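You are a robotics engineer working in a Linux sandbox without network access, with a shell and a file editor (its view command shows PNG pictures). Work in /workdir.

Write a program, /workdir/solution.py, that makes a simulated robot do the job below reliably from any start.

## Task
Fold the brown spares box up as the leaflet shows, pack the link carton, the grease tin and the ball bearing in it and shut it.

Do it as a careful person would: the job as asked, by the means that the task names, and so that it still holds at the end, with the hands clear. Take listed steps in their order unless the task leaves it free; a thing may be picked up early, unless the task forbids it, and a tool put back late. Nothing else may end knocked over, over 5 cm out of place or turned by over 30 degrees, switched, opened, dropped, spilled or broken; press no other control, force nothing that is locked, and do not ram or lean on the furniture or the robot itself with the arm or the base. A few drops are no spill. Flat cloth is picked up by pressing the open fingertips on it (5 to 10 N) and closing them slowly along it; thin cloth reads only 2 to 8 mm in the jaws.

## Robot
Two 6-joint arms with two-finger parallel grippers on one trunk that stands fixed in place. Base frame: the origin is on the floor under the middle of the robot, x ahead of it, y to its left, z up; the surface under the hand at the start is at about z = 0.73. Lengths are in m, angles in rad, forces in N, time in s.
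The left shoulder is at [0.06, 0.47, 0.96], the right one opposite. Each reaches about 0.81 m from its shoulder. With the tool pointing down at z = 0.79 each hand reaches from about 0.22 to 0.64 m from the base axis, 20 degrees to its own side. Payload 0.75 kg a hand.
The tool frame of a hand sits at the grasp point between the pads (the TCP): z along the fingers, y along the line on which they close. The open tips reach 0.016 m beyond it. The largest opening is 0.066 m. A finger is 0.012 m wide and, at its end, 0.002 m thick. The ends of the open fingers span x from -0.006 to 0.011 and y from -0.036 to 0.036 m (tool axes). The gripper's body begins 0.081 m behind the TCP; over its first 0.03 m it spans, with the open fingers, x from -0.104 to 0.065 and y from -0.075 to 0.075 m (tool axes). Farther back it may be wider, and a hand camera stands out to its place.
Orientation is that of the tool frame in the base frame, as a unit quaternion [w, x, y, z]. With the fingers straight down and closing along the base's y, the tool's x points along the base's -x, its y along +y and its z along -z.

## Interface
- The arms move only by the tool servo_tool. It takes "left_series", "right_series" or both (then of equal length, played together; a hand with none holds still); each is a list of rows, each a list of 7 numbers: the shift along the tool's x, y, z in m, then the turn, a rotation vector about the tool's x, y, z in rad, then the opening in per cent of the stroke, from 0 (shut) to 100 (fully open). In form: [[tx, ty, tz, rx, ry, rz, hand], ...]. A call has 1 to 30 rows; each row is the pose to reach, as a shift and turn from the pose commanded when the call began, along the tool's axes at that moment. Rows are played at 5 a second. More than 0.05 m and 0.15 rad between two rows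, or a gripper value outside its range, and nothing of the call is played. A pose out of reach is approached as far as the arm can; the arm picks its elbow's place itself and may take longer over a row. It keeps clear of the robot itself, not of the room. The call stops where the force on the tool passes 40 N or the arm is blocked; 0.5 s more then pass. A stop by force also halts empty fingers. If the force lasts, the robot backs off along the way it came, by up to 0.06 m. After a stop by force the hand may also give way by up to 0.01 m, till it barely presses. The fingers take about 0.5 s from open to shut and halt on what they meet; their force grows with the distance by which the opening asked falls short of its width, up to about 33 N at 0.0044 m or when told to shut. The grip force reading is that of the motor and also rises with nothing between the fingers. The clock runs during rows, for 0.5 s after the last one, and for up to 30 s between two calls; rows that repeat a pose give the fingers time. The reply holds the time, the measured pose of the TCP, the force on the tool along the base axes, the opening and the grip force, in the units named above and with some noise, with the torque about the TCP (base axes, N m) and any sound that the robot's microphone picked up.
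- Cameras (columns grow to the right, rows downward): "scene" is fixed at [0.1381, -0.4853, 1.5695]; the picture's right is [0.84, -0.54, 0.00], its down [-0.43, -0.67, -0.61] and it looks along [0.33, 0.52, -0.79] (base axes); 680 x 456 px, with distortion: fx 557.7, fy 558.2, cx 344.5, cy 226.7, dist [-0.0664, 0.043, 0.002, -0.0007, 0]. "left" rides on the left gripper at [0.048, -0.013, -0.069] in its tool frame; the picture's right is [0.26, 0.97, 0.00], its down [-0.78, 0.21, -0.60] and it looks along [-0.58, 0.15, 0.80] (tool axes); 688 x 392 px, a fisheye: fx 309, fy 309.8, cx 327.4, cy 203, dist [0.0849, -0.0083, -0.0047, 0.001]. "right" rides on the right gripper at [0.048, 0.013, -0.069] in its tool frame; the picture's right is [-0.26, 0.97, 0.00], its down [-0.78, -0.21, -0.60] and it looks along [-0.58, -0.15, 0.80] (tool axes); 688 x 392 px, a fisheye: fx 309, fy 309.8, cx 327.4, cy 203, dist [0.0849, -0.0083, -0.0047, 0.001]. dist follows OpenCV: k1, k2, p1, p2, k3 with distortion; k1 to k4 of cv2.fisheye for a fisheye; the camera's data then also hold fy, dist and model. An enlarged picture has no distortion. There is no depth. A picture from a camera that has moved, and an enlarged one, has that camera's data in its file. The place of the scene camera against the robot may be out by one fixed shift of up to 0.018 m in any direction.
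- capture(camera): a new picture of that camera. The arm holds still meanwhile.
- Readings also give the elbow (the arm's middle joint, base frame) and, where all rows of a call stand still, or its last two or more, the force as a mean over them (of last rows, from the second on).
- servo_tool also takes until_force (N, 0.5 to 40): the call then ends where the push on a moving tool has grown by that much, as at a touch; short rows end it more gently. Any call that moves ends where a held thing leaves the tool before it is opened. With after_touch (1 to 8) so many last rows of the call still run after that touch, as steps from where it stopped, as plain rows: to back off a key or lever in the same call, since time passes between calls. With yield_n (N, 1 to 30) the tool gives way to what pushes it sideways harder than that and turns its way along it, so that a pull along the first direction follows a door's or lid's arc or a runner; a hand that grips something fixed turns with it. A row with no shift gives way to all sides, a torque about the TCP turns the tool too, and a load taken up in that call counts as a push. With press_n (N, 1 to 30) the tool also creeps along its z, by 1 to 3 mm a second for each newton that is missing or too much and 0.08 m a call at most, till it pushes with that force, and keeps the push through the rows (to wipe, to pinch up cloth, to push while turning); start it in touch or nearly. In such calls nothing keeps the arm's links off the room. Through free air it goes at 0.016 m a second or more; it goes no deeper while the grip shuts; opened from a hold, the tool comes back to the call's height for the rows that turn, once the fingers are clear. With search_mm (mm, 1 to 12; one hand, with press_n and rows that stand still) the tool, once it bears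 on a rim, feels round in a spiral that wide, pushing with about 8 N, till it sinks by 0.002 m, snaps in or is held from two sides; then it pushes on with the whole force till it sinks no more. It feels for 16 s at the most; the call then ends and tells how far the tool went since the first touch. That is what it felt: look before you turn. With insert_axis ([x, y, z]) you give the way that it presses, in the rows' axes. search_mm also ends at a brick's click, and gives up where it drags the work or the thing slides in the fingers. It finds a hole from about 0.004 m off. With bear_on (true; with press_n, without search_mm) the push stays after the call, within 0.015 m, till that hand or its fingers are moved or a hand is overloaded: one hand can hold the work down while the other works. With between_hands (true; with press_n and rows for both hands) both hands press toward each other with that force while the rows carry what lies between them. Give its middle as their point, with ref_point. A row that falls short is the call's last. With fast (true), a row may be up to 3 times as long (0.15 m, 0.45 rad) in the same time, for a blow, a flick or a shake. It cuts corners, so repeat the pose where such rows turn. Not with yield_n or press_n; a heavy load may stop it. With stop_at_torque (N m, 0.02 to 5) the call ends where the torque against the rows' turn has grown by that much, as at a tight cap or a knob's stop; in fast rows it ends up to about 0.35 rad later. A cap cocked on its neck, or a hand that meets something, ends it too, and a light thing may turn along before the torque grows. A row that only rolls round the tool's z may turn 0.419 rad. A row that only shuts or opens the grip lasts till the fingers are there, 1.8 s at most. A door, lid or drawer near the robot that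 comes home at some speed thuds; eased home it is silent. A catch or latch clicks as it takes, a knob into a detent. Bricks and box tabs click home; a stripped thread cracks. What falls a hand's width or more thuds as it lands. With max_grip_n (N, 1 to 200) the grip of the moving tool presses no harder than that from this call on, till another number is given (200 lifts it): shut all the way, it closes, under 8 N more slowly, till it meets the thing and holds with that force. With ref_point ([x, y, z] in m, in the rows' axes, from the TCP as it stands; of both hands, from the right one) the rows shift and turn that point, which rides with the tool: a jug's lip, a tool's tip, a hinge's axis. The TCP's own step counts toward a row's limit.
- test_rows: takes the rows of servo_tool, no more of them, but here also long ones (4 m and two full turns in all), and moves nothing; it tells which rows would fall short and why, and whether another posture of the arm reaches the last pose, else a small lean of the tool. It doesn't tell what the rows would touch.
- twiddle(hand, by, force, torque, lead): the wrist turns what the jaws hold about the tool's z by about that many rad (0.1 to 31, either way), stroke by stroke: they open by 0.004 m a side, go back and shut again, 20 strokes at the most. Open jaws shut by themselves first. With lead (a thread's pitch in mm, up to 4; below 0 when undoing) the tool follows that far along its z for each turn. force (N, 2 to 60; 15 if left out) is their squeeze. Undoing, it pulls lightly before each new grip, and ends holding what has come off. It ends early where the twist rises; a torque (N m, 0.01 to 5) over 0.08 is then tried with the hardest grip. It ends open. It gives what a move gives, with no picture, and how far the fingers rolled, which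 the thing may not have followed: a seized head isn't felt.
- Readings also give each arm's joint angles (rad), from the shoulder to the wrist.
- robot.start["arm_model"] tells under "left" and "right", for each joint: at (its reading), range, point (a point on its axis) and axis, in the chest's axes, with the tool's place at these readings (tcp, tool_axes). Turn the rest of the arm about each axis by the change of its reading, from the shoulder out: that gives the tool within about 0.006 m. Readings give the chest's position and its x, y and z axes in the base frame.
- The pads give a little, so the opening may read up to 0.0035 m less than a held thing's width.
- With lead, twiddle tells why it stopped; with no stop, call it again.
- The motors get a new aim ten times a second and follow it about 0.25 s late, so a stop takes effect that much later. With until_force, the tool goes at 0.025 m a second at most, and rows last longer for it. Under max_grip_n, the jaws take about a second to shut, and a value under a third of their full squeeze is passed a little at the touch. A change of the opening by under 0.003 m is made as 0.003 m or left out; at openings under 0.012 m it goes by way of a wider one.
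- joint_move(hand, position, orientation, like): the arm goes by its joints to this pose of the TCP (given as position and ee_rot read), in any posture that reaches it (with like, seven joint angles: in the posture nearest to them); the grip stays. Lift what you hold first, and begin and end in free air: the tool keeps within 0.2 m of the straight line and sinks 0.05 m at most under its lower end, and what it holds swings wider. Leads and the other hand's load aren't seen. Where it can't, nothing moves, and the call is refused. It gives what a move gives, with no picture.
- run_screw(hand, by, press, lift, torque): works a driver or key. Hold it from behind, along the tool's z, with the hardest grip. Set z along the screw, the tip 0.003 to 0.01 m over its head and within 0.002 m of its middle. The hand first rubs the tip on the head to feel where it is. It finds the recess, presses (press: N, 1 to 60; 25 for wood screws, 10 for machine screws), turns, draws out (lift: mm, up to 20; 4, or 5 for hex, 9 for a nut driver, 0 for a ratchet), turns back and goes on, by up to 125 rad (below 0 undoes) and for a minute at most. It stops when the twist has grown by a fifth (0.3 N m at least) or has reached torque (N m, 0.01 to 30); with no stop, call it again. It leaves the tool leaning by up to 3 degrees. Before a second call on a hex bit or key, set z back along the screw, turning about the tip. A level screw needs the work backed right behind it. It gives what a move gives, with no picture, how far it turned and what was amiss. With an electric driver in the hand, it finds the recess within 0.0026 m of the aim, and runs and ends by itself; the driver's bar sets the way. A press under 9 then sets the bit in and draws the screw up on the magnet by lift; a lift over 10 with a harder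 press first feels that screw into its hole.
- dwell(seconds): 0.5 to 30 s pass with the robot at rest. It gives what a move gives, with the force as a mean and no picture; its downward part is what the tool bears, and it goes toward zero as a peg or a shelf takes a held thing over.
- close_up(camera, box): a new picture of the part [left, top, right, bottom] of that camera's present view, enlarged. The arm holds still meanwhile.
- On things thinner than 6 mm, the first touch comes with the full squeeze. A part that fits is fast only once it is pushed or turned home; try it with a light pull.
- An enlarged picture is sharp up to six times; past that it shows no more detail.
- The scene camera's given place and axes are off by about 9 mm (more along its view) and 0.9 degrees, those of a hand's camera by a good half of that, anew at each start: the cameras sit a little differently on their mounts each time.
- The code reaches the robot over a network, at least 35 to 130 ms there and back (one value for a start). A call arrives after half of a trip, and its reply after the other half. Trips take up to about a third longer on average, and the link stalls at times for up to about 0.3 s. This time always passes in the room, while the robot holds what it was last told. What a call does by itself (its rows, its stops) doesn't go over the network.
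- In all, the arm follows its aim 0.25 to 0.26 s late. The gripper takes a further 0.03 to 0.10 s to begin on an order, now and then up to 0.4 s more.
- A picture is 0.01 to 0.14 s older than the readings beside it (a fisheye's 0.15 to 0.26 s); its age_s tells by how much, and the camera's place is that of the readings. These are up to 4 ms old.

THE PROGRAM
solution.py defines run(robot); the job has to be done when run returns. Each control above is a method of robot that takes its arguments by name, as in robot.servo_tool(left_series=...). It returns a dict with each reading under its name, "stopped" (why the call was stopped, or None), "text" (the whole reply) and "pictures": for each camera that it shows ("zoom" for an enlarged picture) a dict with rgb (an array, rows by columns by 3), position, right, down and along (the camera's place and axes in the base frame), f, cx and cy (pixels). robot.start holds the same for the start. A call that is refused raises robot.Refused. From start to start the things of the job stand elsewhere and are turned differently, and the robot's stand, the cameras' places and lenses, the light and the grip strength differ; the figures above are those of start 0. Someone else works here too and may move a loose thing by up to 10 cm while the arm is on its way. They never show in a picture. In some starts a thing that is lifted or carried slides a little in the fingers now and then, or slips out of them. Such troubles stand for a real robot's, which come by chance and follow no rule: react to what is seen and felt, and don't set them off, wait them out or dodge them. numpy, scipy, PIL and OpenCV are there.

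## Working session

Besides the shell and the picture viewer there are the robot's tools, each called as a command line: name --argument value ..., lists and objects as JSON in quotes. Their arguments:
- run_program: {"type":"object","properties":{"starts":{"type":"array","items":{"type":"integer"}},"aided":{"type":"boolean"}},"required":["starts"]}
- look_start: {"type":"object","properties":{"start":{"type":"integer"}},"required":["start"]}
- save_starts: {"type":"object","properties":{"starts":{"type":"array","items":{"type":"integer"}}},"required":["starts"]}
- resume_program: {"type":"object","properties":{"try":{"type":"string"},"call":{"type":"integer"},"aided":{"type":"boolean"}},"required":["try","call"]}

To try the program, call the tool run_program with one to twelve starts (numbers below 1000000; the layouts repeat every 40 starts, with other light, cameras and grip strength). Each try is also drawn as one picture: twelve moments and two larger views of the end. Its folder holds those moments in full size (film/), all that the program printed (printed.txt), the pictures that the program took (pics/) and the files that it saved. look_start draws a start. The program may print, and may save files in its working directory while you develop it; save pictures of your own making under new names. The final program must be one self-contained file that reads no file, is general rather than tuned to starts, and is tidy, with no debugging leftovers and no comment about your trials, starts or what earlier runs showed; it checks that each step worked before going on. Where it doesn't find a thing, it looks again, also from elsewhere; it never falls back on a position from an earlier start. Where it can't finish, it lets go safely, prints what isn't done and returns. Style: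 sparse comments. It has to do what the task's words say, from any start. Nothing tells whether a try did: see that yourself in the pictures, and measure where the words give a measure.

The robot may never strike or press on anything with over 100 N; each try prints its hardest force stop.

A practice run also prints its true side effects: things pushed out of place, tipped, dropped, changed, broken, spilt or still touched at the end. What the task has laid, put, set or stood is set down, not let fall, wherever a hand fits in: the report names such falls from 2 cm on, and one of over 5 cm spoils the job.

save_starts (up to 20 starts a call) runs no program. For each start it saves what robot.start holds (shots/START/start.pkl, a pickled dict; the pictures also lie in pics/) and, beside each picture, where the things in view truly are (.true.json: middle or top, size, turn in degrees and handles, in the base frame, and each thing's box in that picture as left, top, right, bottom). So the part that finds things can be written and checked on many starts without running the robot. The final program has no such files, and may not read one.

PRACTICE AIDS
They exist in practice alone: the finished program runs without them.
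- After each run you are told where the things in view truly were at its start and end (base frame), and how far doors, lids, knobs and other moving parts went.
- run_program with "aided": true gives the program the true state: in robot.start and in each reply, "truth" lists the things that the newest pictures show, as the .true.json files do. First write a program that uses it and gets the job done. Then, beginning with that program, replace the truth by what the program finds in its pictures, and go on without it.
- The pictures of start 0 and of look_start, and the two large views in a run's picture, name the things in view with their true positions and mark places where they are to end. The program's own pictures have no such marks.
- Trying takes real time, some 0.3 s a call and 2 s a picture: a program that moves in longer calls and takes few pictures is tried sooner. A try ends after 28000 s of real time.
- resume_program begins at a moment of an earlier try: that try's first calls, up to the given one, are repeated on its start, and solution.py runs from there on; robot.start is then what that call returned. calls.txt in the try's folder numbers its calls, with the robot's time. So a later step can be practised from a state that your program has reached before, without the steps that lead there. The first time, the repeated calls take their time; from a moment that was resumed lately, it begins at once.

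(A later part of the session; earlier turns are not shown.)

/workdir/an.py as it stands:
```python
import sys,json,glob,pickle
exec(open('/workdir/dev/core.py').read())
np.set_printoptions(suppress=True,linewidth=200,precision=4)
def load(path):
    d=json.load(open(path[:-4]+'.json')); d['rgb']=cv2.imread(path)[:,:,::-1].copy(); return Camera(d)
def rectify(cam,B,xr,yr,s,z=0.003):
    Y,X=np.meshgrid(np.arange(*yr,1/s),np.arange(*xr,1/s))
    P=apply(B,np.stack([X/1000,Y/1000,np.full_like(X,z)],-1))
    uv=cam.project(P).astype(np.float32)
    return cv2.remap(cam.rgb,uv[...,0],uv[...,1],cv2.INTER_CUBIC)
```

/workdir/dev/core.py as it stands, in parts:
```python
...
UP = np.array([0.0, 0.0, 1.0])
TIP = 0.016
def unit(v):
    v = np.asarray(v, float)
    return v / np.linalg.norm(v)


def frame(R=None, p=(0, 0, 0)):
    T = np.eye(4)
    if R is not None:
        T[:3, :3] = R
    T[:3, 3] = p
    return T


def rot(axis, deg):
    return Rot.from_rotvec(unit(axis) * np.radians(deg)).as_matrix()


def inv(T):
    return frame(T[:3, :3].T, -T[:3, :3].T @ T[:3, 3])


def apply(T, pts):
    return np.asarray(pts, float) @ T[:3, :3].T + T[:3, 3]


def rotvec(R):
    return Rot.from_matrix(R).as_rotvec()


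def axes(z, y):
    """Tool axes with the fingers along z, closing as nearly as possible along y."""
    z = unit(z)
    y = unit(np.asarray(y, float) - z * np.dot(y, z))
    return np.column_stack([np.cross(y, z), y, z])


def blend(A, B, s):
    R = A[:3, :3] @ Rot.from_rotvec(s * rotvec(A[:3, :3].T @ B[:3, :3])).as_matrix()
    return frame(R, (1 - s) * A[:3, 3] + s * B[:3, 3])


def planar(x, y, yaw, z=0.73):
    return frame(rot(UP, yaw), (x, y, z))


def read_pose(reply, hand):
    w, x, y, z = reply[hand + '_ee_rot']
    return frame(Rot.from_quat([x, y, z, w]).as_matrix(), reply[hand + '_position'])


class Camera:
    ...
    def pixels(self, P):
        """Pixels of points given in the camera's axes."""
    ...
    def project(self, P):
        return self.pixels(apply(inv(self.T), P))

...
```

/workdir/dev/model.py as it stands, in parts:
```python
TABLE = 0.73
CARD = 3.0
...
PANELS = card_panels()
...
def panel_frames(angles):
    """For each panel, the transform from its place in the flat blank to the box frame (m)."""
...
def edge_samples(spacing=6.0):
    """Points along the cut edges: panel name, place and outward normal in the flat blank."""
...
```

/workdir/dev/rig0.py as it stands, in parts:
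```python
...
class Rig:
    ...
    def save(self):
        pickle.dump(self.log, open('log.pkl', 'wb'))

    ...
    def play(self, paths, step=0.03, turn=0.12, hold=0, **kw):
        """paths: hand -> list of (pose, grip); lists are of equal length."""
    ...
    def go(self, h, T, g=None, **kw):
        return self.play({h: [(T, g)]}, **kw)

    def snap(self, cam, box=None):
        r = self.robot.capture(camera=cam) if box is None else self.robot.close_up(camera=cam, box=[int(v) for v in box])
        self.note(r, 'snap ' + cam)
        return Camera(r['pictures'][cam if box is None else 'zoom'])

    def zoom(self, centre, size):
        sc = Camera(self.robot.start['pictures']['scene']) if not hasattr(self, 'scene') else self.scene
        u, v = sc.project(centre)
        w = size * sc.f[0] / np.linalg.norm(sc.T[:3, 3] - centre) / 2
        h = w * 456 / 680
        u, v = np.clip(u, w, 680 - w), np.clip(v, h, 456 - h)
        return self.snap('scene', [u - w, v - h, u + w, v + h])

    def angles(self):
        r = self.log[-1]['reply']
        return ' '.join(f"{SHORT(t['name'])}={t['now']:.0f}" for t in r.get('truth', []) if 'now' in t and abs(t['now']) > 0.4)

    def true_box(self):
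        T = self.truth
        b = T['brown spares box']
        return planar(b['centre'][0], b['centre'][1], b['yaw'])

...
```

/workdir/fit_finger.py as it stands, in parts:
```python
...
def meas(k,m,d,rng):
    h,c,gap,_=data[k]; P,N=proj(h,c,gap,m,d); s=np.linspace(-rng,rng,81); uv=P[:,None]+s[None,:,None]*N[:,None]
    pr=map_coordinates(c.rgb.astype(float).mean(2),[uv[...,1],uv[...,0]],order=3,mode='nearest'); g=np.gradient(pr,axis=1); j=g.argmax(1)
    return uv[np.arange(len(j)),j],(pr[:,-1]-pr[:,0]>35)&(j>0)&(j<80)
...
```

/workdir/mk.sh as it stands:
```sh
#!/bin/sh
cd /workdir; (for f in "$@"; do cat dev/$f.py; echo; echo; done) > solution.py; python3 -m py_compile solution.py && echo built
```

```bash
cd /workdir; cat > dev/vision.py <<'EOF'
MOUNT = {h: frame(Rot.from_matrix([[0.2565 * k, -0.7755, -0.5769], [0.9665, 0.2059 * k, 0.1529 * k],
                                   [0.0, -0.5968, 0.8024]]).as_matrix(), (0.0477, -0.0126 * k, -0.0697))
         for h, k in (('left', 1), ('right', -1))}
EDGES = edge_samples()


def chroma(rgb):
    im = cv2.blur(rgb, (3, 3)).astype(np.float32) + 2
    return np.log(im[..., 0] / im[..., 1]), np.log(im[..., 2] / im[..., 1]), im.mean(2)


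def card_mask(rgb):
    """Pixels of the card's colour, and of the table's."""
    a, b, v = chroma(rgb)
    seed = (a > 0.1) & (a < 0.45) & (a - b > 0.38) & (a - b < 0.9) & (v > 50)
    if seed.sum() < 50:
        return seed, a < -0.06
    a0, b0, v0 = np.median(a[seed]), np.median(b[seed]), np.median(v[seed])
    card = (np.hypot((a - a0) * 1.3, b - b0) < 0.14) & (v > 0.3 * v0)
    return card, (a < a0 - 0.25) & (b < b0 + 0.3) & (v > 0.25 * v0)


def sample(img, uv):
    uv = uv.astype(np.float32)
    flat = uv.reshape(-1, uv.shape[-2], 2)
    out = cv2.remap(img, flat[..., 0], flat[..., 1], cv2.INTER_LINEAR, borderMode=cv2.BORDER_REPLICATE)
    return out.reshape(uv.shape[:-1] + img.shape[2:])


def in_picture(cam, uv, margin=3):
    h, w = cam.rgb.shape[:2]
    ok = (uv[..., 0] > margin) & (uv[..., 1] > margin) & (uv[..., 0] < w - 1 - margin) & (uv[..., 1] < h - 1 - margin)
    if cam.model == 'fisheye':
        ok &= np.linalg.norm((uv - cam.c) / cam.f, axis=-1) < 1.12
    return ok


def steepest(profiles, steps):
    """Place and size of the steepest fall of each profile."""
    g = -np.gradient(profiles, axis=1) / (steps[1] - steps[0])
    j = np.clip(g.argmax(1), 1, len(steps) - 2)
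    i = np.arange(len(j))
    lo, mid, hi = g[i, j - 1], g[i, j], g[i, j + 1]
    d = np.clip(0.5 * (lo - hi) / np.minimum(lo - 2 * mid + hi, -1e-6), -1, 1)
    return steps[j] + d * (steps[1] - steps[0]), mid * ((j > 1) & (j < len(steps) - 2))


def gauss_newton(residual, x, prior, scale, rounds=4, centre=None):
    """Robust least squares; prior holds the standard deviation of each parameter about centre."""
    x = np.array(x, float)
    prior = np.asarray(prior, float)
    centre = np.zeros(len(x)) if centre is None else centre
    for _ in range(rounds):
        r = residual(x)
        J = np.column_stack([(residual(x + d) - r) / d.sum() for d in np.diag(np.minimum(prior, 0.1) * 1e-3)])
        w = 1 / (1 + (r / scale) ** 2) / scale**2
        H = J.T @ (J * w[:, None]) + np.diag(prior**-2.0)
        x -= np.linalg.solve(H, J.T @ (w * r) + (x - centre) / prior**2)
    return x, np.linalg.inv(H)


def nudge(x):
    return frame(Rot.from_rotvec(x[3:6]).as_matrix(), x[:3])


def fit_mount(cam, hand, gap):
    """The hand camera's pose in the tool frame, from the outline of the fingertips against the card."""
    A, B, S = [], [], []
    for k in (-1, 1):
        g = gap * 500
        a, b, c = np.array([[8.2, g + 2.1, 16], [8.2, g - 0.15, 16], [-1.5, g - 0.15, 16]])
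        for p, q in ((a + 40 * np.array([0.213, 0.394, -1]), a), (b, c), (c, c + 40 * np.array([-0.349, 0.093, -1]))):
            for t in np.linspace(0.15, 0.85, 9):
                A.append((p + (q - p) * t) * [1, k, 1] / 1000)
                B.append((q - p) * [1, k, 1] / 1e5)
                S.append(k)
    A, B, S = np.array(A), np.array(B), np.array(S)
    grey = cv2.GaussianBlur(np.sqrt(cam.rgb.astype(np.float32).mean(2)), (0, 0), 0.7)

    def outline(x):
        E = inv(MOUNT[hand] @ nudge(x))
        u = cam.pixels(apply(E, A))
        t = cam.pixels(apply(E, A + B)) - u
        t /= np.linalg.norm(t, axis=1)[:, None]
        return u, np.column_stack([-t[:, 1], t[:, 0]]) * S[:, None]

    def contrast(x):
        u, n = outline(x)
        v = sample(grey, u[:, None] + np.array([-4.0, 4.0])[None, :, None] * n[:, None])
        return np.clip(v[:, 1] - v[:, 0], -2, 3).sum()

    grid = np.arange(-0.012, 0.0121, 0.0015)
    x = max((np.array([a, b, c, 0, 0, 0]) for a in grid for b in grid for c in grid[::3]), key=contrast)
    for reach in (8, 5, 3, 3):
        u, n = outline(x)
        steps = np.linspace(-reach, reach, 4 * reach + 1)
        at, size = steepest(-sample(grey, u[:, None] + steps[None, :, None] * n[:, None]) ** 2, steps)
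        seen, ok = u + at[:, None] * n, size > 6
        x, _ = gauss_newton(lambda x: ((seen - outline(x)[0]) * n).sum(1) * ok, x, [0.005] * 3 + [0.007] * 3, reach / 6)
    miss = np.abs(((seen - outline(x)[0]) * n).sum(1))
    return MOUNT[hand] @ nudge(x), np.mean(ok & (miss < 0.7))


def search_blank(cam, centre, reach, yaws):
    """Coarse place (x, y, yaw) of the flat blank in a picture, and the share of it that matches."""
    cell = 0.004
    card, table = card_mask(cam.rgb)
    n = int((reach + 0.38) / cell)
    gy, gx = np.meshgrid(np.arange(-n, n + 1) * cell + centre[1], np.arange(-n, n + 1) * cell + centre[0])
    local = apply(inv(cam.T), np.stack([gx, gy, np.full_like(gx, TABLE + 0.003)], -1))
    uv = cam.pixels(local)
    seen = in_picture(cam, uv) & (local[..., 2] > 0.02)
    top = sample(card.astype(np.float32) - table, uv) * seen
    m = int(0.38 / cell)
    best = (-1e9,)
    for yaw in yaws:
        shape = np.zeros((2 * m + 1, 2 * m + 1), np.uint8)
        for p in PANELS.values():
            q = np.array(p[3]) / 1000 @ rot(UP, yaw)[:2, :2].T / cell + m
            cv2.fillPoly(shape, [np.round(q[:, ::-1] * 8).astype(np.int32)], 1, shift=3)
        ring = cv2.dilate(shape, np.ones((11, 11), np.uint8)) - shape
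        score = cv2.matchTemplate(top, shape.astype(np.float32) - ring, cv2.TM_CCORR)
        i, j = np.unravel_index(score.argmax(), score.shape)
        if score[i, j] > best[0]:
            best = (score[i, j], gx[i + m, 0], gy[0, j + m], yaw, score[i, j] / (shape.sum() + ring.sum()))
    return best[1:4], best[4]


def finger_shadow(cam, mount, gap):
    """The pixels of a hand camera that its own fingers hide."""
    mask = np.zeros(cam.rgb.shape[:2], np.uint8)
    for k in (-1, 1):
        V = finger_hull(gap, k)
        t = np.linspace(0, 1, 8)[:, None, None, None]
        P = (V[:, None] * t + V[None] * (1 - t)).reshape(-1, 3)
        uv = cam.pixels(apply(inv(mount), P))
        cv2.fillConvexPoly(mask, cv2.convexHull(uv.astype(np.int32)), 1)
    return cv2.dilate(mask, np.ones((9, 9), np.uint8)) > 0


def finger_hull(gap, k):
    g = gap * 500
    rings = [(16, -1.5, 8.2, -0.2, 2.1), (-38, -23, 23, 4.5, 23), (-52, -31, 33, 6, 25.5), (-62, -31, 33, 6.5, 25.5)]
    return np.array([(x, k * (g + y), z) for z, x0, x1, y0, y1 in rings for x in (x0, x1) for y in (y0, y1)]) / 1000


def edge_points(angles, eye):
    """The cut edges in the box frame, on the face that is turned to the eye: points, outward normals, tangents."""
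    names, xy, nxy, _ = EDGES
    F = panel_frames(angles)
    P, N, D = np.zeros((3, len(names), 3))
    for name, T in F.items():
        k = names == name
        mid = apply(T, np.column_stack([xy[k], np.full(k.sum(), CARD / 2)]) / 1000)
        facing = np.sign((eye - mid) @ T[:3, 2])[:, None]
        P[k] = mid + facing * T[:3, 2] * CARD / 2000
        N[k] = nxy[k] @ T[:3, :2].T
        D[k] = np.cross(N[k], T[:3, 2])
    return P, N, D


def fit_flat(cam, T, hidden=None, reaches=(14, 8, 5, 3, 2), prior=(0.03, 0.1)):
    """Refines T, the flat blank's pose in the camera's axes. Gives the pose, its covariance and the edge points that agree."""
    card, _ = card_mask(cam.rgb)
    card = cv2.blur(card.astype(np.float32), (3, 3))
    red = cv2.GaussianBlur(cam.rgb[..., 0].astype(np.float32), (0, 0), 0.7)
    P, N, D = edge_points({}, inv(T)[:3, 3])
    slot = EDGES[3]
    x = np.zeros(6)
    for reach in reaches:
        Tx = T @ nudge(x)
        u = cam.pixels(apply(Tx, P))
        t = cam.pixels(apply(Tx, P + D * 1e-4)) - u
        t /= np.linalg.norm(t, axis=1)[:, None]
        n = np.column_stack([-t[:, 1], t[:, 0]])
        scale = ((cam.pixels(apply(Tx, P + N * 1e-3)) - u) * n).sum(1)
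        n *= np.sign(scale)[:, None]
        px = np.maximum(np.abs(scale) * reach, 3.0)
        steps = np.linspace(-1, 1, 41)
        uv = u[:, None] + steps[None, :, None] * (n * px[:, None])[:, None]
        inside = sample(card, uv)
        at, size = steepest(inside if reach > 5 else sample(red, uv), steps)
        ok = in_picture(cam, uv).all(1) & (apply(Tx, P)[:, 2] > 0.02) & (inside[:, :3].mean(1) > 0.5) & (size > 0)
        ok &= np.where(slot, reach <= 3, inside[:, -3:].mean(1) < 0.5)
        if hidden is not None:
            ok &= sample(hidden.astype(np.float32), uv).max(1) < 0.5
        if ok.sum() < 12:
            return Tx, None, 0
        seen = (u + n * (at * px)[:, None])[ok]

        def miss(x):
            return ((seen - cam.pixels(apply(T @ nudge(x), P[ok]))) * n[ok]).sum(1)

        x, cov = gauss_newton(miss, x, [prior[0]] * 3 + [prior[1]] * 3, max(0.6, np.median(px[ok]) / 6))
    cam.marks = (seen, np.abs(miss(x)))
    return T @ nudge(x), cov, int(np.sum(np.abs(miss(x)) < 1.0))
EOF
cat > t1.py <<'EOF'
exec(open('an.py').read()); exec(open('dev/model.py').read()); exec(open('dev/vision.py').read())
import time
for i in range(0,40,int(sys.argv[1])):
    s=pickle.load(open(f'shots/{i}/start.pkl','rb'))
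    b=[t for t in json.load(open(f'shots/{i}/pics/000_scene.true.json'))['things']+json.load(open(f'shots/{i}/pics/000_left.true.json'))['things'] if t['name']=='brown spares box'][0]
    B=planar(*b['centre'][:2],b['yaw'])
    t0=time.time()
    c=Camera(s['pictures']['scene']); p,sc=search_blank(c,(0.42,0.1),0.25,range(-40,41,2))
    T,cov,n=fit_flat(c,inv(c.T)@planar(*p),prior=(0.02,0.02))
    e=inv(B)@c.T@T
    o=f'{i} scene {sc:.2f} n{n} {(e[:3,3]*1000).round(0)} {np.degrees(rotvec(e[:3,:3])).round(1)}'
    c=Camera(s['pictures']['left']); E,q=fit_mount(c,'left',0.066)
    p,sc=search_blank(c,p[:2],0.08,np.arange(p[2]-10,p[2]+11,2))
    T,cov,n=fit_flat(c,inv(c.T)@planar(*p),finger_shadow(c,E,0.066))
    tool=B@inv(T)@inv(E); M=read_pose(s,'left')
    print(o,f'| mount {q:.2f} {((E[:3,3]-MOUNT["left"][:3,3])*1000).round(1)} {sc:.2f} n{n} tool err',((tool[:3,3]-M[:3,3])*1000).round(1),np.degrees(rotvec(tool[:3,:3]@M[:3,:3].T)).round(1),f'{time.time()-t0:.1f}s')
EOF
python3 t1.py 2
```

```text
0 scene 0.78 n221 [ 26. -12.   3.] [ 0.7 -0.3 -1.1] | mount 1.00 [-1.  -2.9 -1.2] 0.76 n197 tool err [-0.9  1.3 -3.6] [ 1.5 -2.5  1.9] 0.5s
2 scene 0.90 n274 [-0. -6. -3.] [ 0.4  0.2 -0.6] | mount 1.00 [ 5.7  0.3 -9.1] 0.65 n156 tool err [-2.7  0.7 -0.5] [-2.4 -0.2 -1.7] 0.5s
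4 scene 0.89 n274 [ 17. -12.  16.] [-1.1  0.1  0.6] | mount 1.00 [ 3.4 -1.4 -3.8] 0.76 n195 tool err [-2.9 -2.4 -1.1] [-2.  -2.3 -3.4] 0.5s
6 scene 0.58 n167 [-16. -18.   7.] [-0.2 -0.3  0.5] | mount 1.00 [ 0.1  1.4 -2.9] 0.78 n222 tool err [ 1.6  5.  -1.6] [ 1.3 -0.5 -1.3] 0.5s
8 scene 0.88 n259 [-15.  -4.  16.] [ 0.1 -0.3  0.5] | mount 1.00 [ 5.1  3.6 -9.8] 0.67 n154 tool err [ 2.5 14.9 -1.6] [ 2.8  2.2 -2.4] 0.5s
10 scene 0.79 n235 [ 10. -15.  -4.] [ 0.8 -0.2  0.5] | mount 1.00 [-0.  -0.7  6.1] 0.74 n200 tool err [-2.5  3.6 -0.2] [-1.8  1.2 -1.2] 0.5s
12 scene 0.95 n277 [3. 9. 0.] [ 1.   0.5 -0.1] | mount 1.00 [-1.   5.1  3.3] 0.75 n173 tool err [-6.2 -2.4  0. ] [-3.7  0.7  1.3] 0.5s
14 scene 0.85 n234 [-10.   5.   9.] [0.7 0.6 0. ] | mount 1.00 [3.3 1.4 3.5] 0.78 n233 tool err [-7.9 -0.3 -1.4] [-4.1  0.6 -1.1] 0.5s
16 scene 0.88 n255 [20. -1.  7.] [ 0.3 -0.1  0.9] | mount 1.00 [4.7 0.6 0.7] 0.53 n137 tool err [-0.6  2.1 -0.7] [ 0.8 -1.8  0.7] 0.5s
18 scene 0.91 n279 [-12.  18.   3.] [0.5 0.2 0.2] | mount 0.94 [-3.7 -0.7 -2.3] 0.62 n138 tool err [-3.2 -1.  -0.3] [-1.7 -0.4 -0.4] 0.5s
20 scene 0.93 n272 [-14.  30.  12.] [ 0.3  0.6 -0.4] | mount 1.00 [-4.7  4.5 -1.6] 0.56 n122 tool err [-1.6  3.2 -0.1] [-1.9  2.2  5.6] 0.5s
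22 scene 0.85 n274 [ -1. -13. -16.] [-0.4  0.5  0.3] | mount 1.00 [ 1.  -3.6 -5.4] 0.70 n160 tool err [ 0.6  7.2 -0.7] [1.6 1.2 4.3] 0.5s
24 scene 0.89 n275 [ -9. -17.  10.] [-0.7  0.  -0.4] | mount 1.00 [ 0.8 -2.4  2.8] 0.81 n185 tool err [-1.   5.1 -1.7] [ 0.5  0.3 -1.9] 0.5s
26 scene 0.92 n279 [ -0. -17.  27.] [-0.8  1.   0.1] | mount 1.00 [-1.2 -2.6  2. ] 0.73 n217 tool err [ 0.3  5.  -2.8] [ 1.3 -1.7 -0.1] 0.5s
28 scene 0.87 n276 [ -2. -13.  14.] [-1.2  0.1  0.3] | mount 1.00 [-4.  -1.4 -1.6] 0.64 n129 tool err [ 0.   1.8 -4.3] [ 1.6 -1.9 -0.6] 0.5s
30 scene 0.88 n272 [-5. -3.  8.] [-0.5 -0.8  0.5] | mount 0.98 [-4.9  3.3 -2. ] 0.71 n146 tool err [-1.8  0.3 -1.8] [-0.6 -1.2 -0.6] 0.5s
32 scene 0.87 n243 [-23.   3.  17.] [0.  0.  0.6] | mount 1.00 [ 3.9 -4.4 -8. ] 0.73 n231 tool err [-1.9 -2.4 -4.3] [ 1.6 -4.3 -1.9] 0.5s
34 scene 0.90 n272 [ 6. -3. 12.] [-0.5 -0.1 -0.1] | mount 1.00 [-2.3 -1.1  0.9] 0.76 n198 tool err [-3.2 -2.2 -2.7] [-0.8 -2.1 -1. ] 0.5s
36 scene 0.79 n213 [29. 26.  6.] [ 0.6 -0.8  0.4] | mount 1.00 [ 0.5  0.7 -1.6] 0.70 n145 tool err [-4.7 -1.8 -0.8] [-1.5 -1.4  2.8] 0.5s
38 scene 0.87 n265 [ 3. 20. 17.] [ 1.4  0.6 -0.2] | mount 0.98 [-1.7  4.2  6.7] 0.70 n184 tool err [-5.3 -3.3  1. ] [-3.9 -0.4  3.5] 0.5s
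```

```bash
cd /workdir; cat > dev/rig1.py <<'EOF'
class Lab(Rig):
    def __init__(self, robot):
        super().__init__(robot)
        np.set_printoptions(suppress=True, linewidth=200)
        self.mount = {h: MOUNT[h] for h in self.cmd}
        self.dp = {h: np.zeros(3) for h in self.cmd}
        self.dR = {h: np.eye(3) for h in self.cmd}
        self.bias = {h: np.zeros(3) for h in self.cmd}
        self.B = self.true_box()
        self.cal = []

    def true(self, h):
        M = self.meas(h)
        return frame(self.dR[h] @ M[:3, :3], M[:3, 3] + self.dp[h])

    def order(self, h, T):
        return frame(self.dR[h].T @ T[:3, :3], T[:3, 3] - self.dp[h] + self.bias[h])

    def tool(self, p, z, y, k=0, gap=0.0):
        """Tool pose (world) with finger k's tip at p (box frame, mm); z, y in the box frame."""
        R = axes(z, y)
        t = np.array([0.0033, k * gap / 2, TIP])
        return self.B @ frame(R, np.array(p, float) / 1000 - R @ t)

    def tip(self, h, k=0):
        gap = self.last[h + '_finger_gap']
        return (apply(inv(self.B) @ self.true(h), [0.0033, k * gap / 2, TIP]) * 1000).round(1)

    def to(self, h, Ts, g=None, **kw):
        Ts = Ts if isinstance(Ts, list) else [Ts]
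        return self.play({h: [(self.order(h, T[0]), T[1]) if isinstance(T, tuple) else (self.order(h, T), g) for T in Ts]}, **kw)

    def settle(self, h, T, g=None, n=1, **kw):
        self.to(h, T, g, hold=1, **kw)
        for _ in range(n):
            self.bias[h] += 0.8 * (T[:3, 3] - self.true(h)[:3, 3])
            self.to(h, T, g, hold=1)

    def look(self, h, mount=False, coarse=True):
        c = self.snap(h)
        gap = self.last[h + '_finger_gap']
        if mount:
            self.mount[h], q = fit_mount(c, h, gap)
            print('mount', round(q, 2))
        c.T = self.true(h) @ self.mount[h]
        B = self.B
        if coarse:
            yaw = np.degrees(np.arctan2(B[1, 0], B[0, 0]))
            p, sc = search_blank(c, B[:2, 3], 0.07, np.arange(yaw - 8, yaw + 9, 2))
            B = planar(*p)
        T, cov, n = fit_flat(c, inv(c.T) @ B, finger_shadow(c, self.mount[h], gap))
        tool = self.B @ inv(T) @ inv(self.mount[h])
        M = self.meas(h)
        if n > 30:
            self.dp[h], self.dR[h] = tool[:3, 3] - M[:3, 3], tool[:3, :3] @ M[:3, :3].T
        self.cal.append(dict(h=h, tool=tool, M=M, q=self.last[h + '_joint angles'], n=n, cov=cov, T=T, mount=self.mount[h], cmd=self.cmd[h], F=self.last[h + '_force'], tq=self.last[h + '_ft_torque']))
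        if not getattr(self, 'quiet', 0): print('look', h, n, (self.dp[h] * 1000).round(1), np.degrees(rotvec(self.dR[h])).round(1))

    def state(self, tag, h=None, k=0, size=0.4, at=(0, -40, 30)):
        self.zoom(apply(self.B, np.array(at) / 1000), size)
        b = inv(self.B) @ self.true_box()
        print(tag, '' if h is None else f"tip {self.tip(h, k)} F {self.last[h + '_force']}", self.angles(),
              'box', (b[:2, 3] * 1000).round(0), round(np.degrees(np.arctan2(b[1, 0], b[0, 0]))))
EOF
cat > dev/e3.py <<'EOF'
def run(robot):
    g = Lab(robot)
    down = [0, 0, -1]
    g.play({'left': [(g.order('left', g.tool([0, 130, 110], down, [0, 1, 0])), 100)],
            'right': [(g.order('right', g.tool([-30, -70, 130], down, [0, 1, 0])), 100)]}, hold=2)
    g.look('left', True); g.look('right', True)
    zl, yl = [0.2, -0.5, -1], [1, 0.4, 0]
    g.to('right', g.tool([-30, -220, 130], down, [0, 1, 0]))
    g.settle('left', g.tool([0, 20, 40], zl, yl)); g.look('left')
    g.settle('left', g.tool([0, 20, 15], zl, yl))
    for z in (6, 3, 0, -3, -6):
        g.to('left', g.tool([0, 20, z], zl, yl), hold=2); print(z, g.tip('left'), g.last['left_force'])
    a = np.radians(52)
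    zr, yr = [0, np.sin(a), -np.cos(a)], [0, np.cos(a), np.sin(a)]
    P = lambda y, z: g.tool([0, y, z], zr, yr, -1, 0.066)
    g.settle('right', P(-205, 40)); g.look('right')
    g.settle('right', P(-200, 12))
    for z in (4, 1, -2):
        g.to('right', P(-200, z), hold=2); print(z, g.tip('right', -1), g.last['right_force'])
    for y, z in ((-192, -2), (-186, -2), (-180, -2), (-178, 6), (-172, 14), (-160, 22)):
        g.to('right', P(y, z), step=0.003, hold=1)
        g.state(f'{y},{z}', 'right', -1, 0.3, (0, -140, 20))
    g.to('right', P(-230, 30)); g.state('end')
    g.save()
EOF
./mk.sh core model vision rig0 rig1 e3
```

```text
built
```

run_program --starts '[0]' --aided true

```text
start 0: the program ran to its end; ended at 49 s after 36 calls; force stops 8, the hardest at 57 N; side effects: none; picture: runs/007_start0/film.png
truly, at the start (base frame, m): brown spares box middle [0.383, 0.051, 0.731], turned 5.0 degrees; link carton middle [0.605, -0.185, 0.739], turned -106.0 degrees; brown spares box inside top [0.383, 0.053, 0.733], turned 5.0 degrees; grease tin middle [0.434, -0.265, 0.739], turned 164.0 degrees; ball bearing middle [0.607, -0.281, 0.739], turned -152.0 degrees; brown spares box inner wall middle [0.398, -0.116, 0.731], turned to -0.0 degrees (shut 90.0, open 0.0); brown spares box left side middle [0.277, 0.042, 0.731], turned to 0.0 degrees (shut 90.0, open 0.0); wheel fork middle [0.404, -0.489, 0.751], turned -88.0 degrees; brown spares box wall top middle [0.395, -0.088, 0.731], turned to -0.0 degrees (shut 90.0, open 0.0); brown spares box left front ear middle [0.287, -0.07, 0.731], turned to -0.0 degrees (shut 90.0, open 0.0); brown spares box left back ear middle [0.268, 0.153, 0.731], turned to 0.0 degrees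 (shut 90.0, open 0.0); wheel fork middle [0.274, -0.487, 0.751], turned -92.0 degrees; brown spares box front wall middle [0.393, -0.06, 0.731], turned to -0.0 degrees (shut 90.0, open 0.0); brown spares box back wall middle [0.374, 0.163, 0.731], turned to -0.0 degrees (shut 90.0, open 0.0); brown spares box right front ear middle [0.499, -0.052, 0.731], turned to -0.0 degrees (shut 90.0, open 0.0); brown spares box right side middle [0.49, 0.06, 0.731], turned to 0.0 degrees (shut 90.0, open 0.0)
truly, at the end (base frame, m): brown spares box middle [0.393, 0.111, 0.732], turned 9.0 degrees; link carton middle [0.605, -0.185, 0.739], turned -106.0 degrees; brown spares box inside top [0.392, 0.113, 0.733], turned 9.0 degrees; grease tin middle [0.434, -0.265, 0.739], turned 164.0 degrees; ball bearing middle [0.607, -0.281, 0.739], turned -152.0 degrees; brown spares box inner wall middle [0.42, -0.055, 0.732], turned to -0.0 degrees (shut 90.0, open 0.0); brown spares box front wall middle [0.411, 0.001, 0.732], turned to 0.0 degrees (shut 90.0, open 0.0); brown spares box wall top middle [0.416, -0.027, 0.732], turned to 0.0 degrees (shut 90.0, open 0.0); brown spares box left side middle [0.287, 0.093, 0.732], turned to 0.0 degrees (shut 90.0, open 0.0); brown spares box left front ear middle [0.306, -0.018, 0.732], turned to 0.0 degrees (shut 90.0, open 0.0); brown spares box right side middle [0.498, 0.128, 0.732], turned to 0.0 degrees (shut 90.0, open 0.0); brown spares box right front ear middle [0.516, 0.017, 0.732], turned to 0.0 degrees (shut 90.0, open 0.0); brown spares box back wall middle [0.374, 0.221, 0.731], turned to -0.0 degrees (shut 90.0, open 0.0); brown spares box left back ear middle [0.269, 0.203, 0.732], turned to 0.0 degrees (shut 90.0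, open 0.0); brown spares box right back ear middle [0.479, 0.238, 0.732], turned to 0.0 degrees (shut 90.0, open 0.0); brown spares box lid middle [0.357, 0.326, 0.731], turned to 0.0 degrees (shut 90.0, open 0.0)
truly, parts that move: brown spares box inner wall turns from 90 (shut) to 0 (open) degrees: -0 at the start, -0 to -0 on the way, -0 at the end; brown spares box left side turns from 90 (shut) to 0 (open) degrees: 0 at the start, 0 to 0 on the way, 0 at the end; brown spares box wall top turns from 90 (shut) to 0 (open) degrees: -0 at the start, -0 to -0 on the way, 0 at the end; brown spares box left front ear turns from 90 (shut) to 0 (open) degrees: -0 at the start, -0 to -0 on the way, 0 at the end; brown spares box left back ear turns from 90 (shut) to 0 (open) degrees: 0 at the start, 0 to 0 on the way, 0 at the end; brown spares box front wall turns from 90 (shut) to 0 (open) degrees: -0 at the start, -0 to -0 on the way, 0 at the end; brown spares box back wall turns from 90 (shut) to 0 (open) degrees: -0 at the start, -0 to -0 on the way, -0 at the end; brown spares box right front ear turns from 90 (shut) to 0 (open) degrees: -0 at the start, -0 to -0 on the way, 0 at the end
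mount 1.0
look left 84 [-0.1  0.5 -2.1] [ 1.7 -1.6  0.4]
mount 1.0
look right 91 [-4.  10.9 -2.6] [ 0.1 -4.6 -1.3]
look left 77 [-4.2 -2.1 -2.9] [ 0.9 -0.  -0.4]
6 [-0.8 20.3  6.3] [-3.1, 3.1, 4.3]
3 [ 0.3 18.9  6.1] [-3.5, 4.0, 7.0]
0 [ 1.7 16.9  5.9] [-3.3, 3.6, 10.5]
-3 [ 3.2 15.1  5.8] [-4.7, 5.7, 13.9]
-6 [ 3.6 14.2  5.8] [-4.6, 7.1, 16.1]
look right 46 [-26.4 -13.5  26.8] [-1.4  7.5  5.1]
STOP stopped in row 4 (right hand): the force on the tool passed its limit at 40 N (the readings are from after the stop); the commanded pose is now the measured one
STOP stopped in row 3 (right hand): the force on the tool passed its limit at 49 N (the readings are from after the stop); the commanded pose is now the measured one
STOP stopped in row 3 (right hand): the force on the tool passed its limit at 48 N (the readings are from after the stop); the commanded pose is now the measured one
4 [  -8.7 -213.4   40.4] [-0.8, -0.1, 4.7]
STOP stopped in row 3 (right hand): the force on the tool passed its limit at 57 N (the readings are from after the stop); the commanded pose is now the measured one
1 [  -6.7 -212.9   40.4] [-1.1, -0.4, 2.3]
STOP stopped in row 3 (right hand): the force on the tool passed its limit at 50 N (the readings are from after the stop); the commanded pose is now the measured one
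-2 [  -6.4 -213.1   40.5] [-1.0, -2.6, 4.7]
STOP stopped in row 7 (right hand): the force on the tool passed its limit at 48 N (the readings are from after the stop); the commanded pose is now the measured one
-192,-2 tip [  -5.2 -213.    40.5] F [-0.4, 0.0, 4.2]  box [ 5. -7.] 0
STOP stopped in row 8 (right hand): the force on the tool passed its limit at 44 N (the readings are from after the stop); the commanded pose is now the measured one
-186,-2 tip [  -3.8 -212.3   40.8] F [-0.5, -0.4, 5.3]  box [ 5. -7.] 0
STOP stopped in row 29 (right hand): the force on the tool passed its limit at 40 N (the readings are from after the stop); the commanded pose is now the measured one
-180,-2 tip [  38.9 -146.3   42. ] F [1.1, 1.6, 2.3]  box [15. 59.] 4
-178,6 tip [  37.7 -147.2   42. ] F [5.2, 5.5, 31.8]  box [15. 59.] 4
-172,14 tip [  37.5 -146.9   42. ] F [7.4, 7.2, 27.0]  box [15. 59.] 4
-160,22 tip [  37.4 -146.7   41.3] F [3.3, -1.1, 27.4]  box [15. 59.] 4
end   box [15. 59.] 4
```

```bash
cd /workdir; python3 mont.py - 0:6 3 520 zoom
```

```text
(no output)
```

View /workdir/pics/m.png

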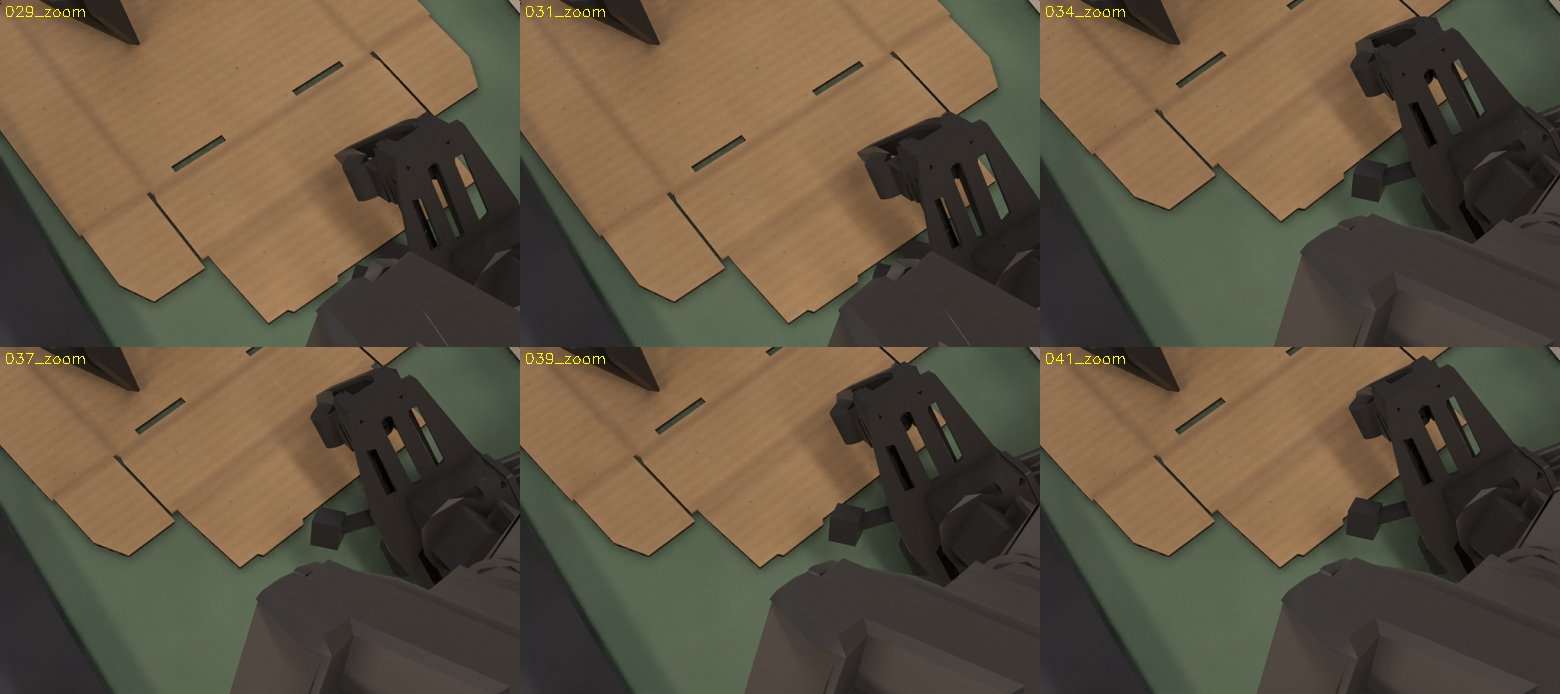

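```bash
cd /workdir; cat > dev/kin.py <<'EOF'
class Chain:
    """One arm's six joints, from the robot's own description."""

    def __init__(self, start, hand):
        m = start['arm_model'][hand]
        self.used = [i for i, a in enumerate(m['axis']) if np.any(a)]
        chest = frame(np.array(start['chest axes'], float).T, start['chest position'])
        self.at = np.array(m['at'])[self.used]
        self.range = np.array(m['range'])[self.used]
        self.point = apply(chest, np.array(m['point'])[self.used])
        self.axis = np.array([unit(chest[:3, :3] @ m['axis'][i]) for i in self.used])
        self.tool = chest @ frame(Rot.from_matrix(np.array(m['tool_axes']).T).as_matrix(), m['tcp'])
        self.shoulder = self.point[1]

    def forward(self, q):
        """Tool pose, and each joint's point and axis."""
        T = np.eye(4)
        points, dirs = np.zeros((2, 6, 3))
        for i in range(6):
            points[i], dirs[i] = T[:3, :3] @ self.point[i] + T[:3, 3], T[:3, :3] @ self.axis[i]
            R = cv2.Rodrigues(self.axis[i] * (q[i] - self.at[i]))[0]
            T = T @ frame(R, self.point[i] - R @ self.point[i])
        return T @ self.tool, points, dirs

    def jacobian(self, q):
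        T, points, dirs = self.forward(q)
        return T, np.vstack([np.cross(dirs, T[:3, 3] - points).T, dirs.T])

    def solve(self, goal, q):
        """Joint angles near q for this pose, and what is missing (m, with 0.2 m a radian)."""
        q = np.array(q, float)
        w = np.array([1, 1, 1, 0.2, 0.2, 0.2])
        for _ in range(40):
            T, J = self.jacobian(q)
            e = np.r_[goal[:3, 3] - T[:3, 3], cv2.Rodrigues(goal[:3, :3] @ T[:3, :3].T)[0][:, 0]] * w
            if np.linalg.norm(e) < 2e-4:
                break
            J = J * w[:, None]
            d = np.linalg.solve(J.T @ J + 1e-4 * np.eye(6), J.T @ e)
            q = np.clip(q + d * min(1, 0.3 / np.abs(d).max()), self.range[:, 0] + 0.03, self.range[:, 1] - 0.03)
            q[2] = max(q[2], 0.25)
        return q, np.linalg.norm(e)
EOF
cat > dev/e4.py <<'EOF'
def run(robot):
    g = Lab(robot)
    g.quiet = 1
    rng = np.random.default_rng(1)
    down = axes([0, 0, -1], [0, 1, 0])
    park = {'left': frame(down, [0.25, 0.55, 1.0]), 'right': frame(down, [0.25, -0.55, 1.0])}
    ch = {h: Chain(robot.start, h) for h in park}
    pickle.dump({k: v for k, v in robot.start.items() if k != 'pictures'}, open('start.pkl', 'wb'))
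    for h, o in (('left', 'right'), ('right', 'left')):
        g.go(o, park[o])
        g.to(h, g.tool([-30, 100 if h == 'left' else -50, 180], [0, 0, -1], [0, 1, 0]), hold=2)
        g.look(h, True)
        n = 0
        while n < 26:
            q = np.array(g.last[h + '_joint angles'])[ch[h].used]
            p = np.array([rng.uniform(-110, 100), rng.uniform(-170, 280), rng.uniform(60, 170)])
            z = unit([rng.uniform(-0.6, 0.9), rng.uniform(-0.9, 0.9), -1])
            a = rng.uniform(-1.7, 1.7)
            T = g.tool(p, z, [np.sin(a), np.cos(a), 0])
            pts = apply(T, [[x, y, zz] for x in (-0.105, 0.065) for y in (-0.075, 0.075) for zz in (-0.08, -0.13)] + [[0, 0, -0.22]])
            if pts[:, 0].min() < 0.2 and pts[:, 2].min() < 0.88 or pts[:, 0].max() > 0.56 or pts[:, 2].min() < 0.77: continue
            c = Camera(robot.start['pictures'][h]); c.T = T @ g.mount[h]
            uv = c.project(apply(g.B, np.c_[EDGES[1] / 1000, np.zeros(len(EDGES[1]))]))
            ok = in_picture(c, uv) & (sample(finger_shadow(c, g.mount[h], 0.066).astype(np.float32), uv[None])[0] < 0.5)
            if ok.sum() < 150: continue
            bad = False
            for s in np.linspace(0.2, 1, 5):
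                q, e = ch[h].solve(blend(g.cmd[h], T, s), q)
                bad |= e > 1e-3 or q[2] < 0.45 or abs(q[4]) < 0.35
            if bad: continue
            g.go(h, T, hold=2)
            g.look(h)
            n += 1
    g.save()
    pickle.dump(g.cal, open('cal.pkl', 'wb'))
EOF
./mk.sh core model vision kin rig0 rig1 e4
```

```text
built
```

run_program --starts '[0,12]' --aided true

```text
start 0: the program ran to its end; ended at 177 s after 110 calls; force stops 0; side effects: none; picture: runs/008_start0/film.png
truly, at the start (base frame, m): brown spares box middle [0.383, 0.051, 0.731], turned 5.0 degrees; link carton middle [0.605, -0.185, 0.739], turned -106.0 degrees; brown spares box inside top [0.383, 0.053, 0.733], turned 5.0 degrees; grease tin middle [0.434, -0.265, 0.739], turned 164.0 degrees; ball bearing middle [0.607, -0.281, 0.739], turned -152.0 degrees; brown spares box inner wall middle [0.398, -0.116, 0.731], turned to -0.0 degrees (shut 90.0, open 0.0); brown spares box left side middle [0.277, 0.042, 0.731], turned to 0.0 degrees (shut 90.0, open 0.0); wheel fork middle [0.404, -0.489, 0.751], turned -88.0 degrees; brown spares box wall top middle [0.395, -0.088, 0.731], turned to -0.0 degrees (shut 90.0, open 0.0); brown spares box left front ear middle [0.287, -0.07, 0.731], turned to -0.0 degrees (shut 90.0, open 0.0); brown spares box left back ear middle [0.268, 0.153, 0.731], turned to 0.0 degrees (shut 90.0, open 0.0); wheel fork middle [0.274, -0.487, 0.751], turned -92.0 degrees; brown spares box front wall middle [0.393, -0.06, 0.731], turned to -0.0 degrees (shut 90.0, open 0.0); brown spares box back wall middle [0.374, 0.163, 0.731], turned to -0.0 degrees (shut 90.0, open 0.0); brown spares box right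 front ear middle [0.499, -0.052, 0.731], turned to -0.0 degrees (shut 90.0, open 0.0); brown spares box right side middle [0.49, 0.06, 0.731], turned to 0.0 degrees (shut 90.0, open 0.0)
truly, at the end (base frame, m): brown spares box middle [0.383, 0.051, 0.731], turned 5.0 degrees; link carton middle [0.605, -0.185, 0.739], turned -106.0 degrees; brown spares box inside top [0.383, 0.053, 0.733], turned 5.0 degrees; grease tin middle [0.434, -0.265, 0.739], turned 164.0 degrees; ball bearing middle [0.607, -0.281, 0.739], turned -152.0 degrees; brown spares box left side middle [0.277, 0.042, 0.731], turned to 0.0 degrees (shut 90.0, open 0.0); brown spares box back wall middle [0.374, 0.163, 0.731], turned to -0.0 degrees (shut 90.0, open 0.0); brown spares box left back ear middle [0.268, 0.153, 0.731], turned to 0.0 degrees (shut 90.0, open 0.0); brown spares box front wall middle [0.393, -0.06, 0.731], turned to -0.0 degrees (shut 90.0, open 0.0); brown spares box left front ear middle [0.287, -0.07, 0.731], turned to -0.0 degrees (shut 90.0, open 0.0); brown spares box right side middle [0.49, 0.06, 0.731], turned to 0.0 degrees (shut 90.0, open 0.0); brown spares box wall top middle [0.395, -0.088, 0.731], turned to -0.0 degrees (shut 90.0, open 0.0); brown spares box right back ear middle [0.48, 0.171, 0.731], turned to 0.0 degrees (shut 90.0, open 0.0); brown spares box inner wall middle [0.398, -0.116, 0.731], turned to -0.0 degrees (shut 90.0, open 0.0); brown spares box right front ear middle [0.499, -0.052, 0.731], turned to -0.0 degrees (shut 90.0, open 0.0); brown spares box lid middle [0.365, 0.269, 0.731], turned to 0.0 degrees (shut 90.0, open 0.0)
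truly, parts that move: brown spares box inner wall turns from 90 (shut) to 0 (open) degrees: -0 at the start, -0 to -0 on the way, -0 at the end; brown spares box left side turns from 90 (shut) to 0 (open) degrees: 0 at the start, 0 to 0 on the way, 0 at the end; brown spares box wall top turns from 90 (shut) to 0 (open) degrees: -0 at the start, -0 to -0 on the way, -0 at the end; brown spares box left front ear turns from 90 (shut) to 0 (open) degrees: -0 at the start, -0 to -0 on the way, -0 at the end; brown spares box left back ear turns from 90 (shut) to 0 (open) degrees: 0 at the start, 0 to 0 on the way, 0 at the end; brown spares box front wall turns from 90 (shut) to 0 (open) degrees: -0 at the start, -0 to -0 on the way, -0 at the end; brown spares box back wall turns from 90 (shut) to 0 (open) degrees: -0 at the start, -0 to -0 on the way, -0 at the end; brown spares box right front ear turns from 90 (shut) to 0 (open) degrees: -0 at the start, -0 to -0 on the way, -0 at the end
mount 1.0
mount 1.0

start 12: the program ran to its end; ended at 168 s after 110 calls; force stops 0; side effects: none; picture: runs/008_start12/film.png
truly, at the start (base frame, m): brown spares box middle [0.421, 0.032, 0.731], turned -1.0 degrees; link carton middle [0.562, -0.223, 0.739], turned -148.0 degrees; brown spares box inside top [0.421, 0.034, 0.733], turned -1.0 degrees; grease tin middle [0.316, -0.218, 0.739], turned 109.0 degrees; ball bearing middle [0.461, -0.201, 0.739], turned -28.0 degrees; brown spares box left side middle [0.314, 0.034, 0.731], turned to 0.0 degrees (shut 90.0, open 0.0); brown spares box left back ear middle [0.316, 0.145, 0.731], turned to 0.0 degrees (shut 90.0, open 0.0); brown spares box back wall middle [0.423, 0.144, 0.731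], turned to -0.0 degrees (shut 90.0, open 0.0); wheel fork middle [0.404, -0.439, 0.751], turned -88.0 degrees; brown spares box left front ear middle [0.312, -0.078, 0.731], turned to -0.0 degrees (shut 90.0, open 0.0); brown spares box left lid wing middle [0.329, 0.255, 0.731], turned to 0.0 degrees (shut 90.0, open 0.0); brown spares box inner wall middle [0.417, -0.136, 0.731], turned to 0.0 degrees (shut 90.0, open 0.0); brown spares box front wall middle [0.418, -0.08, 0.731], turned to -0.0 degrees (shut 90.0, open 0.0); brown spares box lid middle [0.425, 0.25, 0.731], turned to 0.0 degrees (shut 90.0, open 0.0); wheel fork middle [0.274, -0.437, 0.751], turned -92.0 degrees; wheel fork middle [0.404, -0.509, 0.751], turned -93.0 degrees
truly, at the end (base frame, m): brown spares box middle [0.421, 0.032, 0.731], turned -1.0 degrees; link carton middle [0.562, -0.223, 0.739], turned -148.0 degrees; brown spares box inside top [0.421, 0.034, 0.733], turned -1.0 degrees; grease tin middle [0.316, -0.218, 0.739], turned 109.0 degrees; ball bearing middle [0.461, -0.201, 0.739], turned -28.0 degrees; brown spares box front wall middle [0.418, -0.08, 0.731], turned to -0.0 degrees (shut 90.0, open 0.0); brown spares box left front ear middle [0.312, -0.078, 0.731], turned to -0.0 degrees (shut 90.0, open 0.0); brown spares box wall top middle [0.418, -0.108, 0.731], turned to -0.0 degrees (shut 90.0, open 0.0); brown spares box inner wall middle [0.417, -0.136, 0.731], turned to 0.0 degrees (shut 90.0, open 0.0); brown spares box left side middle [0.314, 0.034, 0.731], turned to 0.0 degrees (shut 90.0, open 0.0); brown spares box right front ear middle [0.525, -0.083, 0.731], turned to -0.0 degrees (shut 90.0, open 0.0); brown spares box right side middle [0.527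, 0.03, 0.731], turned to 0.0 degrees (shut 90.0, open 0.0); brown spares box back wall middle [0.423, 0.144, 0.731], turned to -0.0 degrees (shut 90.0, open 0.0); brown spares box left back ear middle [0.316, 0.145, 0.731], turned to 0.0 degrees (shut 90.0, open 0.0); brown spares box right back ear middle [0.529, 0.141, 0.731], turned to 0.0 degrees (shut 90.0, open 0.0); polish bottle middle [0.4, 0.668, 0.77], turned -90.0 degrees
truly, parts that move: brown spares box left side turns from 90 (shut) to 0 (open) degrees: 0 at the start, 0 to 0 on the way, 0 at the end; brown spares box left back ear turns from 90 (shut) to 0 (open) degrees: 0 at the start, 0 to 0 on the way, 0 at the end; brown spares box back wall turns from 90 (shut) to 0 (open) degrees: -0 at the start, -0 to -0 on the way, -0 at the end; brown spares box left front ear turns from 90 (shut) to 0 (open) degrees: -0 at the start, -0 to -0 on the way, -0 at the end; brown spares box left lid wing turns from 90 (shut) to 0 (open) degrees: 0 at the start, 0 to 0 on the way, 0 at the end; brown spares box inner wall turns from 90 (shut) to 0 (open) degrees: 0 at the start, 0 to 0 on the way, 0 at the end; brown spares box front wall turns from 90 (shut) to 0 (open) degrees: -0 at the start, -0 to -0 on the way, -0 at the end; brown spares box lid turns from 90 (shut) to 0 (open) degrees: 0 at the start, 0 to 0 on the way, 0 at the end
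mount 1.0
mount 0.98
```

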